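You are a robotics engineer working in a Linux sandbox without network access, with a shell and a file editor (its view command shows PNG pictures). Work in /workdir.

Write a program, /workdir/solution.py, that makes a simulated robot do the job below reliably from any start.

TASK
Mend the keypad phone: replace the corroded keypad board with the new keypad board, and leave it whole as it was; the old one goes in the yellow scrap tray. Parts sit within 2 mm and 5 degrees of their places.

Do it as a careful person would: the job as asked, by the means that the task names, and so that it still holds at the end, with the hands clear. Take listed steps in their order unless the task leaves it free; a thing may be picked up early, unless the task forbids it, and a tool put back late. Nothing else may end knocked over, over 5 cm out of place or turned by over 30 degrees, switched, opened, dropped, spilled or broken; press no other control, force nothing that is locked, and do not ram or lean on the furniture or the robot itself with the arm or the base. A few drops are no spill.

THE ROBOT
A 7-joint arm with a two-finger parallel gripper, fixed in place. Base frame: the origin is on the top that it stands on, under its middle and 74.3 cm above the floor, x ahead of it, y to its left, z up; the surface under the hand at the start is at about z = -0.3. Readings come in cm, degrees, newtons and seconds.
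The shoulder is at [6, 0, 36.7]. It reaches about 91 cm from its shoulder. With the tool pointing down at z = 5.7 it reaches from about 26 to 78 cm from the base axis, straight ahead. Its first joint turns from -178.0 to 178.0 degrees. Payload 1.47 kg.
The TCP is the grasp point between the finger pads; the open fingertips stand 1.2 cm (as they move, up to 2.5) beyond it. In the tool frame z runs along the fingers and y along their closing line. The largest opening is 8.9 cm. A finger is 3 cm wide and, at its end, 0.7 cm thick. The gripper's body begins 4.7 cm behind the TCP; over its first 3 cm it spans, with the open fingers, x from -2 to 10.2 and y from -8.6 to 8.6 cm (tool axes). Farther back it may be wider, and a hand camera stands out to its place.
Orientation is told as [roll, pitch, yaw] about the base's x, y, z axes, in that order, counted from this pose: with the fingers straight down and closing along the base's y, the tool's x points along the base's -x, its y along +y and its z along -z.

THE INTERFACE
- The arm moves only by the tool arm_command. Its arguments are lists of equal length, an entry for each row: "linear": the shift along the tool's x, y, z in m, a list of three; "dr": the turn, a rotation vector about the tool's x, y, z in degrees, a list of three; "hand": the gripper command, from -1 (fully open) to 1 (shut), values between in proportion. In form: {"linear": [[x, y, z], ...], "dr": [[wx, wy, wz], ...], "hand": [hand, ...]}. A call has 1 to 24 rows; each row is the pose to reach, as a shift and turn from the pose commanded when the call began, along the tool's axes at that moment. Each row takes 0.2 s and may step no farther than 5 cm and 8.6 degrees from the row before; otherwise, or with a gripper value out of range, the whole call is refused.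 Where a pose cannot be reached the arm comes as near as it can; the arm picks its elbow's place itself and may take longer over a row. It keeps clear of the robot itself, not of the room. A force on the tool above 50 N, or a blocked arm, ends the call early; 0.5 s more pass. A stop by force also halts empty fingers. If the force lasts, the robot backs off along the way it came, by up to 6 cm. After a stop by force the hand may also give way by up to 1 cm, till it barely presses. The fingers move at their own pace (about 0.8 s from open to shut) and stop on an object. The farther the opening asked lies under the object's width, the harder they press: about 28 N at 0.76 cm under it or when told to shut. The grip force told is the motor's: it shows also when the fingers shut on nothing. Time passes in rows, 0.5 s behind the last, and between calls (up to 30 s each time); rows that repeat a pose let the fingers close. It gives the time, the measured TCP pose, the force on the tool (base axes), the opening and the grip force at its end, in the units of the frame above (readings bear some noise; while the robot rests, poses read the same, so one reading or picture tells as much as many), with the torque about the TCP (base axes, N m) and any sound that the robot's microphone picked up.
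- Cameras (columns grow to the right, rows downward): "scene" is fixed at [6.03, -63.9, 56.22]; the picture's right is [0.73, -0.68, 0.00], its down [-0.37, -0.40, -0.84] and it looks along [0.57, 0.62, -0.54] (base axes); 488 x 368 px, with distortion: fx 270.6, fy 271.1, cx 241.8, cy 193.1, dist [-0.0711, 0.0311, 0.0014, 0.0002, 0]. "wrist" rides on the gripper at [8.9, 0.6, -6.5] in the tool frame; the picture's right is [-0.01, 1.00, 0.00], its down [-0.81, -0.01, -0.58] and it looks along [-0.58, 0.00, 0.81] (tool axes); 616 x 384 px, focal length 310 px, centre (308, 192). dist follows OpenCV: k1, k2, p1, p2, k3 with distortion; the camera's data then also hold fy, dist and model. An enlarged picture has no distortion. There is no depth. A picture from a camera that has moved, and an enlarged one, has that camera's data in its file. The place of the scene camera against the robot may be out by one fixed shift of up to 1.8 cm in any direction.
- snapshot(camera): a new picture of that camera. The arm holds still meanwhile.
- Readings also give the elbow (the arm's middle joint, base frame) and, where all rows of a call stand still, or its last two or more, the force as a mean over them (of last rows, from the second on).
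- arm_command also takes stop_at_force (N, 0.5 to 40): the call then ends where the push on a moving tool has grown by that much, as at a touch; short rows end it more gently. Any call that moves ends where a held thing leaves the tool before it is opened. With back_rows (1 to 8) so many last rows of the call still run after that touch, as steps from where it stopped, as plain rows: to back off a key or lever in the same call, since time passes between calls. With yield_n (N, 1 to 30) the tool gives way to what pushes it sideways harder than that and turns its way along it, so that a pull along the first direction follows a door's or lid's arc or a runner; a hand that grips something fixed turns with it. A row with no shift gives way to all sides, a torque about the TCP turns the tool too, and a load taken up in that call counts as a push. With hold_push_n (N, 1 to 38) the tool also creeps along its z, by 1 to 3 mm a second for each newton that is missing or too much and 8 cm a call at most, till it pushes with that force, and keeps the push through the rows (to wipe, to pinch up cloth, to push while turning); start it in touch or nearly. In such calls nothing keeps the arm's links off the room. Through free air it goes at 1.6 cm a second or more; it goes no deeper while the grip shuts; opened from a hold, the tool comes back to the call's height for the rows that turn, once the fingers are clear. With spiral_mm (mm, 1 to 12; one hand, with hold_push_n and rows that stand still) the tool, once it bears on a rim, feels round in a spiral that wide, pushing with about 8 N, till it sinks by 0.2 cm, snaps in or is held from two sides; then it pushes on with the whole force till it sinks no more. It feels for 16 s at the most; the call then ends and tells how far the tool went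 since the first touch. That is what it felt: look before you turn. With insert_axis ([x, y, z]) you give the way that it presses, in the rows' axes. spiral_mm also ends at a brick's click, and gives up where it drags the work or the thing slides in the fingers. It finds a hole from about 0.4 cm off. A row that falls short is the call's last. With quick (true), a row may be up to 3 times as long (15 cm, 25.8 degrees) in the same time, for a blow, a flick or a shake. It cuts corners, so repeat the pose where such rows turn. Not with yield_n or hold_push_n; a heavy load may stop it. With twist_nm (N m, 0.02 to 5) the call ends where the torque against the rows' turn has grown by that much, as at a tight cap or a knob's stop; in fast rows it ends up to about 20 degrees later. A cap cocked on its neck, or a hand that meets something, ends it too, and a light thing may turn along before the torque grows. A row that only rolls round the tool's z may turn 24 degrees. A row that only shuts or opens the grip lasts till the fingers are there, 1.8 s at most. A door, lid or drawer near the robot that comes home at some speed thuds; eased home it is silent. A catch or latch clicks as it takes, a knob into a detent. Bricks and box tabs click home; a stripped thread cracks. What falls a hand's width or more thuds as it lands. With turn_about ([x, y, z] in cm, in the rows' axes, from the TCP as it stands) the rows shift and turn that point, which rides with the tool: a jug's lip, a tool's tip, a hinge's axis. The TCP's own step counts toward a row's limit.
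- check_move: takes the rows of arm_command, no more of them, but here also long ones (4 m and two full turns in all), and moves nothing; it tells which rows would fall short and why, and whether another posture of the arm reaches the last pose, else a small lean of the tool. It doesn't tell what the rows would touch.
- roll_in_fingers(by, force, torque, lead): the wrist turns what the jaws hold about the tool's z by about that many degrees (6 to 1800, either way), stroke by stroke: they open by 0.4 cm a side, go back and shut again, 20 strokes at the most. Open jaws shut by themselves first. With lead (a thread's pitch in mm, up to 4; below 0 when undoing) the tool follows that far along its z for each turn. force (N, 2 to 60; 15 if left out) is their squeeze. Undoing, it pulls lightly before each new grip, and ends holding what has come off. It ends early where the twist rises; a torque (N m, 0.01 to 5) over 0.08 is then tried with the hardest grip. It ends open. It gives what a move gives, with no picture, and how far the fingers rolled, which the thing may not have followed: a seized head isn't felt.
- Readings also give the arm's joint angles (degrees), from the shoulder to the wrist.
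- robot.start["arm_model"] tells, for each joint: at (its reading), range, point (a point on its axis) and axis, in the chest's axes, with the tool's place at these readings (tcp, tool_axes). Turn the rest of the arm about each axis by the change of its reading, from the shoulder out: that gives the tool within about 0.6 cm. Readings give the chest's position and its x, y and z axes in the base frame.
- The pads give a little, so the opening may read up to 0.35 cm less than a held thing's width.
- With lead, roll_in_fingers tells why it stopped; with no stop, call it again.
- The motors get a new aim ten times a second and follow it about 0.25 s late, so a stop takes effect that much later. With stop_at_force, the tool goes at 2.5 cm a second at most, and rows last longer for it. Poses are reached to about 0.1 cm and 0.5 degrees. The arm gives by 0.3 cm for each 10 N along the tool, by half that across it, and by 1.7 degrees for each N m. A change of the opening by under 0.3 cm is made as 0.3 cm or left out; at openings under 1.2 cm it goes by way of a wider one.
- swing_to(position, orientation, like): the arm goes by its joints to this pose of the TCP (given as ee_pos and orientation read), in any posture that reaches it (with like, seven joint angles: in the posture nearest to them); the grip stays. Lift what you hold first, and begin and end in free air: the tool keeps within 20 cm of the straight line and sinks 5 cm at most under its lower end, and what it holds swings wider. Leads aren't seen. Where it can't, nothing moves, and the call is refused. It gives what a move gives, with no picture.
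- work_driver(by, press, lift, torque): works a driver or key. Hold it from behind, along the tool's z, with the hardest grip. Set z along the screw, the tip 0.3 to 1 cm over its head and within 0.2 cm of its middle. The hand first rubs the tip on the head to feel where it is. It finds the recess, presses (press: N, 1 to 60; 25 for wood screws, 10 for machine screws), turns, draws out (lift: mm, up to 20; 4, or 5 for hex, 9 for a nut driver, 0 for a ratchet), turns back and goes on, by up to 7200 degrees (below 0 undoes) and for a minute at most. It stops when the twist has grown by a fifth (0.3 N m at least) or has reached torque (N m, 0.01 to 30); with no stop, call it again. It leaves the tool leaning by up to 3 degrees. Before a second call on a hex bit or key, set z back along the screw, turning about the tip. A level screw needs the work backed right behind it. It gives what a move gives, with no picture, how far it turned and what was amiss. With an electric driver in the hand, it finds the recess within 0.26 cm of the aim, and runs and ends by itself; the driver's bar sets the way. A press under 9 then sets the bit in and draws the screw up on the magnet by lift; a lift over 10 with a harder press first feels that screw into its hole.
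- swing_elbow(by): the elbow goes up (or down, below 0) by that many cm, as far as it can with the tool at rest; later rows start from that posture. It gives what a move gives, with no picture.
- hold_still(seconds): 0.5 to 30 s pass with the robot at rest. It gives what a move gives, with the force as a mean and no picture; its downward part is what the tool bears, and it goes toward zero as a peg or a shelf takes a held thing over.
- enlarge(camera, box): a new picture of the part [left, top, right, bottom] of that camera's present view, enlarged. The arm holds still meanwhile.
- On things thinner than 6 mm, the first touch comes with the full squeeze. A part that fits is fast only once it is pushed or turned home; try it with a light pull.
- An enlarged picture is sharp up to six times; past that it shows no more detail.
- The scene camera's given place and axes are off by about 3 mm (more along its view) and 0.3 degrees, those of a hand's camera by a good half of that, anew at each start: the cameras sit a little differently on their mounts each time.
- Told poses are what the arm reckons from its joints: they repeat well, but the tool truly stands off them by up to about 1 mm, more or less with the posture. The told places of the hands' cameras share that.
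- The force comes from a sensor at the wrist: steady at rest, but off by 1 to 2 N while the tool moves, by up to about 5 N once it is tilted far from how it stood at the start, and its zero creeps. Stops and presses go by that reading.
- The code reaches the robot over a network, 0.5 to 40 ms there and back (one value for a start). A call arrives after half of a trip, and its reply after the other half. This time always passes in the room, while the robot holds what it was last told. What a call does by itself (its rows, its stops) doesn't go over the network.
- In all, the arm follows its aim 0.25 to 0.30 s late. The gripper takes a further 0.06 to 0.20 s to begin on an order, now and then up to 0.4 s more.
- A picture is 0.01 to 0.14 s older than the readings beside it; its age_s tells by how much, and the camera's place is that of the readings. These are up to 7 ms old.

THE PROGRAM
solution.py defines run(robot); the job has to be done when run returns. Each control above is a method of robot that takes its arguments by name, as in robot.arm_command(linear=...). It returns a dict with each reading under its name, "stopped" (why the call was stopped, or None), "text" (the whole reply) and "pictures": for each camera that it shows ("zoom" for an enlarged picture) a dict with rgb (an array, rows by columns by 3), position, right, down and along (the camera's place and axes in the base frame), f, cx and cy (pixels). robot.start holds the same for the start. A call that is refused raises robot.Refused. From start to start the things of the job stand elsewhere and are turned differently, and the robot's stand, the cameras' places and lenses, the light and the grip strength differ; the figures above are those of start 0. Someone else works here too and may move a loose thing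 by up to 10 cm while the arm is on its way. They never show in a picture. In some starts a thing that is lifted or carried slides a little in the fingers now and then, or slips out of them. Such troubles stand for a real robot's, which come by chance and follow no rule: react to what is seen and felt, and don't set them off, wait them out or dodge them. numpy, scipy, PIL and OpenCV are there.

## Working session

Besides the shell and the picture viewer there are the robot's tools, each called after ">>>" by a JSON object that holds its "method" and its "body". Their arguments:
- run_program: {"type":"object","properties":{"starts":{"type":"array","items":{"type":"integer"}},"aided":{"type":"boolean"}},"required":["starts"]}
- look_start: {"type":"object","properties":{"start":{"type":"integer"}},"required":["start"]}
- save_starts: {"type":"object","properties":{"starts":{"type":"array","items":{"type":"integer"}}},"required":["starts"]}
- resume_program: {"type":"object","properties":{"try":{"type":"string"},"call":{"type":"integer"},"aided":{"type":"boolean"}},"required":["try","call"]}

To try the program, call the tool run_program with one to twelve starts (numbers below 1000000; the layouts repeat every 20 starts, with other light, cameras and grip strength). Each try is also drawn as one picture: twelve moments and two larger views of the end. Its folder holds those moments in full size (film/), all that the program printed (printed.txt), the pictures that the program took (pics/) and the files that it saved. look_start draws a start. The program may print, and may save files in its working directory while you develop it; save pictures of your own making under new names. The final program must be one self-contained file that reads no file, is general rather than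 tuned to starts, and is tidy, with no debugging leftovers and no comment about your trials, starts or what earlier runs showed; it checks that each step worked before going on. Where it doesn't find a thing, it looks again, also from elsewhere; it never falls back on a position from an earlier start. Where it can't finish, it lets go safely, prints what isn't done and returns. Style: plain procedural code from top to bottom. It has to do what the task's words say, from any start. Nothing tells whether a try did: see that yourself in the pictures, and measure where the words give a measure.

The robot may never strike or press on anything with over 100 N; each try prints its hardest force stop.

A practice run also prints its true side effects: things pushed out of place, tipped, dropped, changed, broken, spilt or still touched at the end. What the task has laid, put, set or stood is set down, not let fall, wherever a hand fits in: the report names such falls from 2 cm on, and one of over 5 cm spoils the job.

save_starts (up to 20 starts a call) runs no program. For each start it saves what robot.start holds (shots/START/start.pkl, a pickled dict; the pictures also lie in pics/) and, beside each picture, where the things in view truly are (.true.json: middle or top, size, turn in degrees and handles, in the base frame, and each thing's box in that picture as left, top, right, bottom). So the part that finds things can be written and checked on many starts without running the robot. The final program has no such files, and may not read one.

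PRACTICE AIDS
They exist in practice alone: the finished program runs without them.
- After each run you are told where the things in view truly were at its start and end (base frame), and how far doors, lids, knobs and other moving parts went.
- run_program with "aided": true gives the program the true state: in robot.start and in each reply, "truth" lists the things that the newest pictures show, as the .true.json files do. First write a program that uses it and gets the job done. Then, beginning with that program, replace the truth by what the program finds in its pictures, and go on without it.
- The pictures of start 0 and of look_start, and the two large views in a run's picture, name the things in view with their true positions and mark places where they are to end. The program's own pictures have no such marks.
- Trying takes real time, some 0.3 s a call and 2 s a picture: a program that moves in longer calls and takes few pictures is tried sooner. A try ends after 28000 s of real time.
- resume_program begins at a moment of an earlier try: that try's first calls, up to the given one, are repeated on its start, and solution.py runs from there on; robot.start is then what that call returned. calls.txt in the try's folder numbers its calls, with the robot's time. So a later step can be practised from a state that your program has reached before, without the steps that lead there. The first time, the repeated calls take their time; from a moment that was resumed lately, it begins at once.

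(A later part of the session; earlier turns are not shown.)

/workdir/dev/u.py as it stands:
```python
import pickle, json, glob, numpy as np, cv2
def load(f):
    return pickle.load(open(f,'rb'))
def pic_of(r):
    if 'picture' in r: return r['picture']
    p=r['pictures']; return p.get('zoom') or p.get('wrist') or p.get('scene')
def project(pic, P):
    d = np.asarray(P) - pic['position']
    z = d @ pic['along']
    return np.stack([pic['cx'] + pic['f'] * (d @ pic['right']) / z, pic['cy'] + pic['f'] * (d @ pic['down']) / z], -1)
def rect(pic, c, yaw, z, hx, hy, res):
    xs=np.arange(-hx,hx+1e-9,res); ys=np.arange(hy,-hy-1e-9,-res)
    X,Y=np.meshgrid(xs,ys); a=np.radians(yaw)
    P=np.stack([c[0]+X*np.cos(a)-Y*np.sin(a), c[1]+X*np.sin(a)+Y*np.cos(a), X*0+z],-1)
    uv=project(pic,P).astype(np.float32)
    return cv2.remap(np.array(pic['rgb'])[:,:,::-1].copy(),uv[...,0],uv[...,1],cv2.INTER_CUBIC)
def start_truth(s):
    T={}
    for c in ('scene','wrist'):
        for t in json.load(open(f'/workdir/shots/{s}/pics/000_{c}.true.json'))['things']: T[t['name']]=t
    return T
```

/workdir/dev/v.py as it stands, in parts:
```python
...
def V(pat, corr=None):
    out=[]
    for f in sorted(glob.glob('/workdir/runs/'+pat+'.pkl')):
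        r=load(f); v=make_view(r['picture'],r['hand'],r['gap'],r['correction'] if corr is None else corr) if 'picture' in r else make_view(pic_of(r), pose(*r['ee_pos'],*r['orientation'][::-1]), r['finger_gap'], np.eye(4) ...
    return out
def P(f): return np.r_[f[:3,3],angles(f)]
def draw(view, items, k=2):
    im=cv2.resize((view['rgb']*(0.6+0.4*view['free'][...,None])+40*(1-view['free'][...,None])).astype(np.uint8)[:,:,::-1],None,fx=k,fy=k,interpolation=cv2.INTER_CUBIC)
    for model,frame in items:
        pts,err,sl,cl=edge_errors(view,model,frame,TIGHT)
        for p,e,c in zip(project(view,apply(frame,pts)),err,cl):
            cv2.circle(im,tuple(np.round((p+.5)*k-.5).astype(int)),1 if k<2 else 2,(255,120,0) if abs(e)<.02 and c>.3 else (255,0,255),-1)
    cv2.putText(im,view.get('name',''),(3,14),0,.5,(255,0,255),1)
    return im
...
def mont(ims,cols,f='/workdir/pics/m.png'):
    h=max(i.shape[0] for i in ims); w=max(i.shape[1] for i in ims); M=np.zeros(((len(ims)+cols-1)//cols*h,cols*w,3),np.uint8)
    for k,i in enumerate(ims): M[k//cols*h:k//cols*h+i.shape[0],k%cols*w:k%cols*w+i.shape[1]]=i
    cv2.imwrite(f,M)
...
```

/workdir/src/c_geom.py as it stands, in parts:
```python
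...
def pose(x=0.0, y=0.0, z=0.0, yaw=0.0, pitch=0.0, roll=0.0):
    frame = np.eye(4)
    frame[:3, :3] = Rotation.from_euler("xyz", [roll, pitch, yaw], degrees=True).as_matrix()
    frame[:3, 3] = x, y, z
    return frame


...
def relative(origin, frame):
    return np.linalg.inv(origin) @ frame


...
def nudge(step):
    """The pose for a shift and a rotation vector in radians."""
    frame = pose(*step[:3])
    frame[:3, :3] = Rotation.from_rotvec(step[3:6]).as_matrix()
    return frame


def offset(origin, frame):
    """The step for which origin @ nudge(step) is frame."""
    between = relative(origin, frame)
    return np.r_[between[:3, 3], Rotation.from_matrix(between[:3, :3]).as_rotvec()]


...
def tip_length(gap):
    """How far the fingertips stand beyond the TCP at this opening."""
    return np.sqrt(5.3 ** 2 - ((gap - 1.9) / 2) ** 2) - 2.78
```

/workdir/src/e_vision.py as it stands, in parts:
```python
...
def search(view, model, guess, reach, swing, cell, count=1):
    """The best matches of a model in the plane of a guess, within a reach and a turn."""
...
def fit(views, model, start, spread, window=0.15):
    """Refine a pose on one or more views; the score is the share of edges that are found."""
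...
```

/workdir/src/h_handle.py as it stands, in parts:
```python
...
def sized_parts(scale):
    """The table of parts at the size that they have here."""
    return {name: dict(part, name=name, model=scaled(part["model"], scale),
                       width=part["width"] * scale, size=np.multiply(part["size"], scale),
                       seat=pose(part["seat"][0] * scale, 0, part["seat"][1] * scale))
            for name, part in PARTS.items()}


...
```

```bash
cd /workdir && cat > dev/t_bow.py <<'E'
from v import *
log=lambda *a:None
vs=V('026_start7/*'); s=1.0459
R=[relative(v['hand'],v['camera']) for v in vs[22:]]
mount=R[0]@nudge(np.mean([offset(R[0],r) for r in R],0))
parts=sized_parts(s)
ims=[]
for name,ids,tipz in (('dome sheet',(47,48),-.065),('dome sheet',(114,115),-.18),('keymat',(36,37),.21)):
  p=parts[name]
  for i in ids:
    v=vs[i-1]; v['camera']=v['hand']@mount
    g=v['hand']@pose(-p['grip'][0],0,-tipz-tip_length(p['width']))
    out=[]
    for h in np.arange(-.2,.5,.05):
        m=p['model'].copy(); m[:,2]+=h*np.cos(np.pi*m[:,1]/p['size'][1])
        f,q=max((fit([v],m,f,[1,1,1e-3,.01,.01,10]) for _,f in search(v,m,g,.5,8,.03,2)),key=lambda m:m[1])
        f2,q2=fit([v],m,f,[1,1,.5,5,5,10])
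        out.append((q,h,f,m,q2,f2))
    print(v['name'],' '.join(f'{o[0]:.2f}' for o in out)); print('      ',' '.join(f'{o[4]:.2f}' for o in out))
    q,h,f,m,_,_=max(out,key=lambda o:o[0]); print('   flat',round(h,2),P(relative(g,f)),round(q,2))
    _,h,_,m,q,f=max(out,key=lambda o:o[4]); print('   free',round(h,2),P(relative(g,f)),round(q,2)); ims.append(draw(v,[(m,f)],1))
mont(ims,3)
E
cd dev && python t_bow.py
```

```text
047_dome_sheet_pick 0.30 0.33 0.35 0.38 0.43 0.51 0.59 0.61 0.58 0.53 0.45 0.42 0.40 0.38
       0.38 0.39 0.44 0.52 0.63 0.76 0.86 0.86 0.76 0.65 0.57 0.53 0.49 0.44
   flat 0.15 [ 0.038  0.013 -0.     0.964  0.    -0.   ] 0.61
   free 0.15 [ 0.024  0.     0.025  0.065  0.075 -2.268] 0.86
048_dome_sheet_put 0.31 0.32 0.34 0.38 0.43 0.51 0.57 0.58 0.58 0.53 0.46 0.40 0.37 0.33
       0.41 0.40 0.43 0.53 0.66 0.81 0.91 0.90 0.78 0.66 0.57 0.51 0.45 0.40
   flat 0.2 [-0.008  0.007 -0.     0.422  0.    -0.   ] 0.58
   free 0.1 [ 0.018  0.001  0.069  0.094  0.098 -2.716] 0.91
114_dome_sheet_pick 0.36 0.39 0.44 0.51 0.61 0.73 0.81 0.77 0.66 0.56 0.48 0.42 0.39 0.36
       0.38 0.46 0.52 0.65 0.78 0.88 0.86 0.78 0.65 0.56 0.49 0.43 0.39 0.37
   flat 0.1 [ 0.029  0.     0.     0.124 -0.    -0.   ] 0.81
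   free 0.05 [ 0.021  0.001  0.046  0.059 -0.352 -0.038] 0.88
115_dome_sheet_put 0.38 0.40 0.44 0.52 0.63 0.74 0.80 0.76 0.66 0.56 0.49 0.43 0.40 0.38
       0.42 0.49 0.58 0.70 0.78 0.86 0.86 0.77 0.66 0.57 0.50 0.44 0.40 0.38
   flat 0.1 [ 0.025  0.001  0.     0.163 -0.    -0.   ] 0.8
   free 0.05 [ 0.019  0.002  0.046  0.158 -0.315  0.057] 0.86
036_keymat_pick 0.48 0.52 0.57 0.63 0.70 0.82 0.86 0.80 0.68 0.57 0.50 0.45 0.41 0.39
       0.64 0.66 0.68 0.71 0.76 0.85 0.90 0.85 0.75 0.68 0.64 0.60 0.55 0.57
   flat 0.1 [-0.01  -0.001 -0.     0.063 -0.    -0.   ] 0.86
   free 0.1 [ 0.07   0.002 -0.083 -0.002 -0.774 -0.114] 0.9
037_keymat_put 0.51 0.55 0.61 0.64 0.71 0.81 0.85 0.75 0.63 0.53 0.46 0.41 0.39 0.38
       0.60 0.62 0.64 0.68 0.76 0.85 0.90 0.83 0.73 0.64 0.60 0.58 0.58 0.56
   flat 0.1 [-0.016  0.003 -0.    -0.054 -0.    -0.   ] 0.85
   free 0.1 [ 0.058  0.003 -0.076 -0.056 -0.675 -0.179] 0.9
```

View /workdir/pics/m.png

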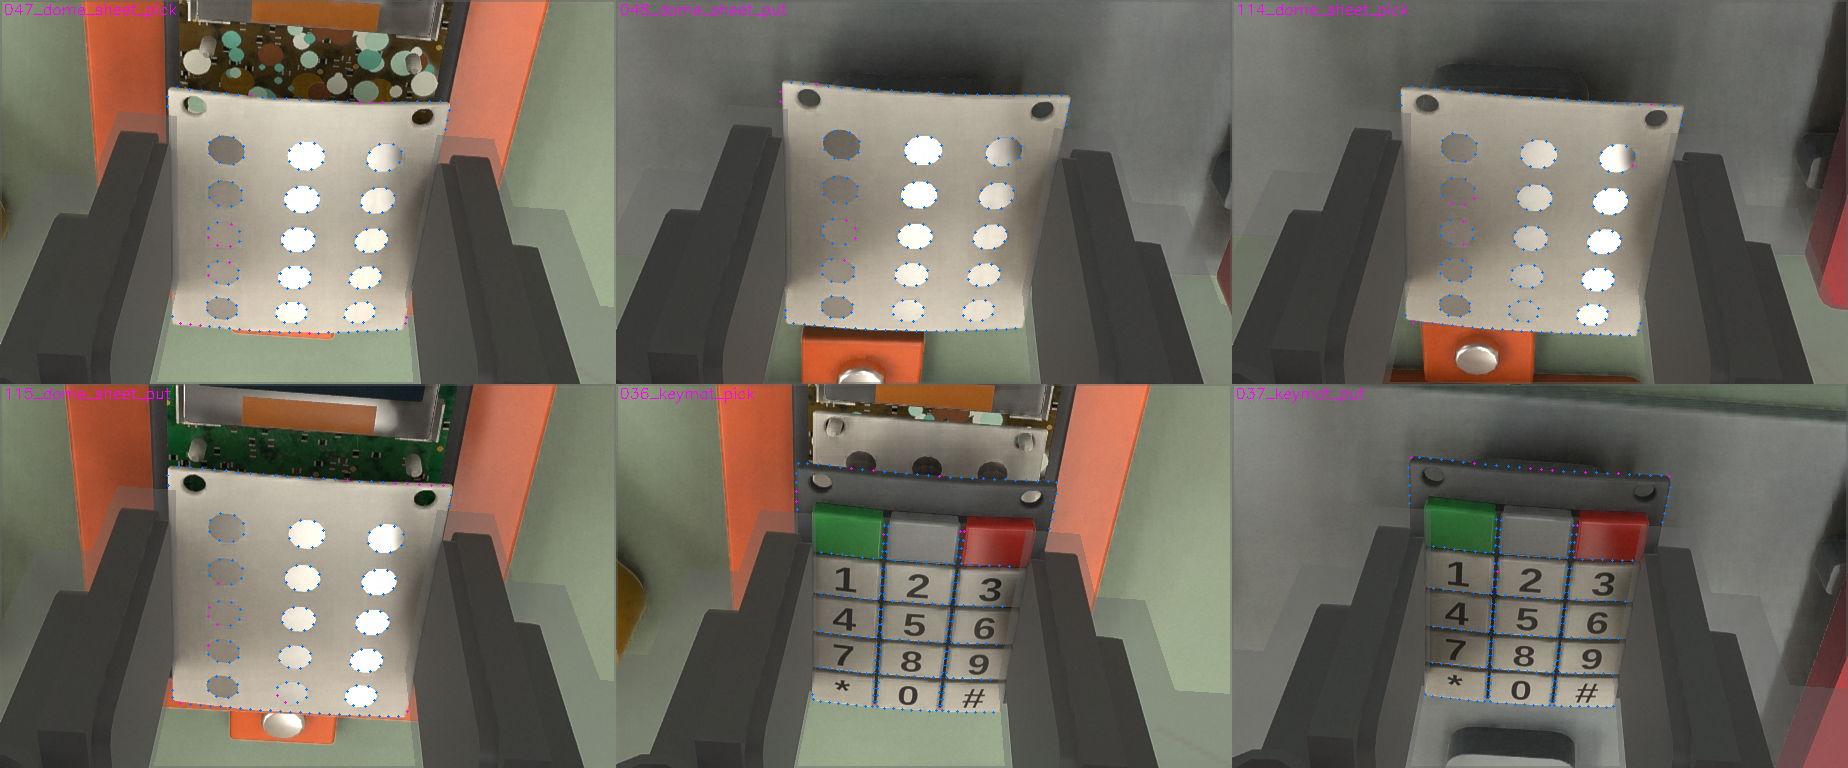

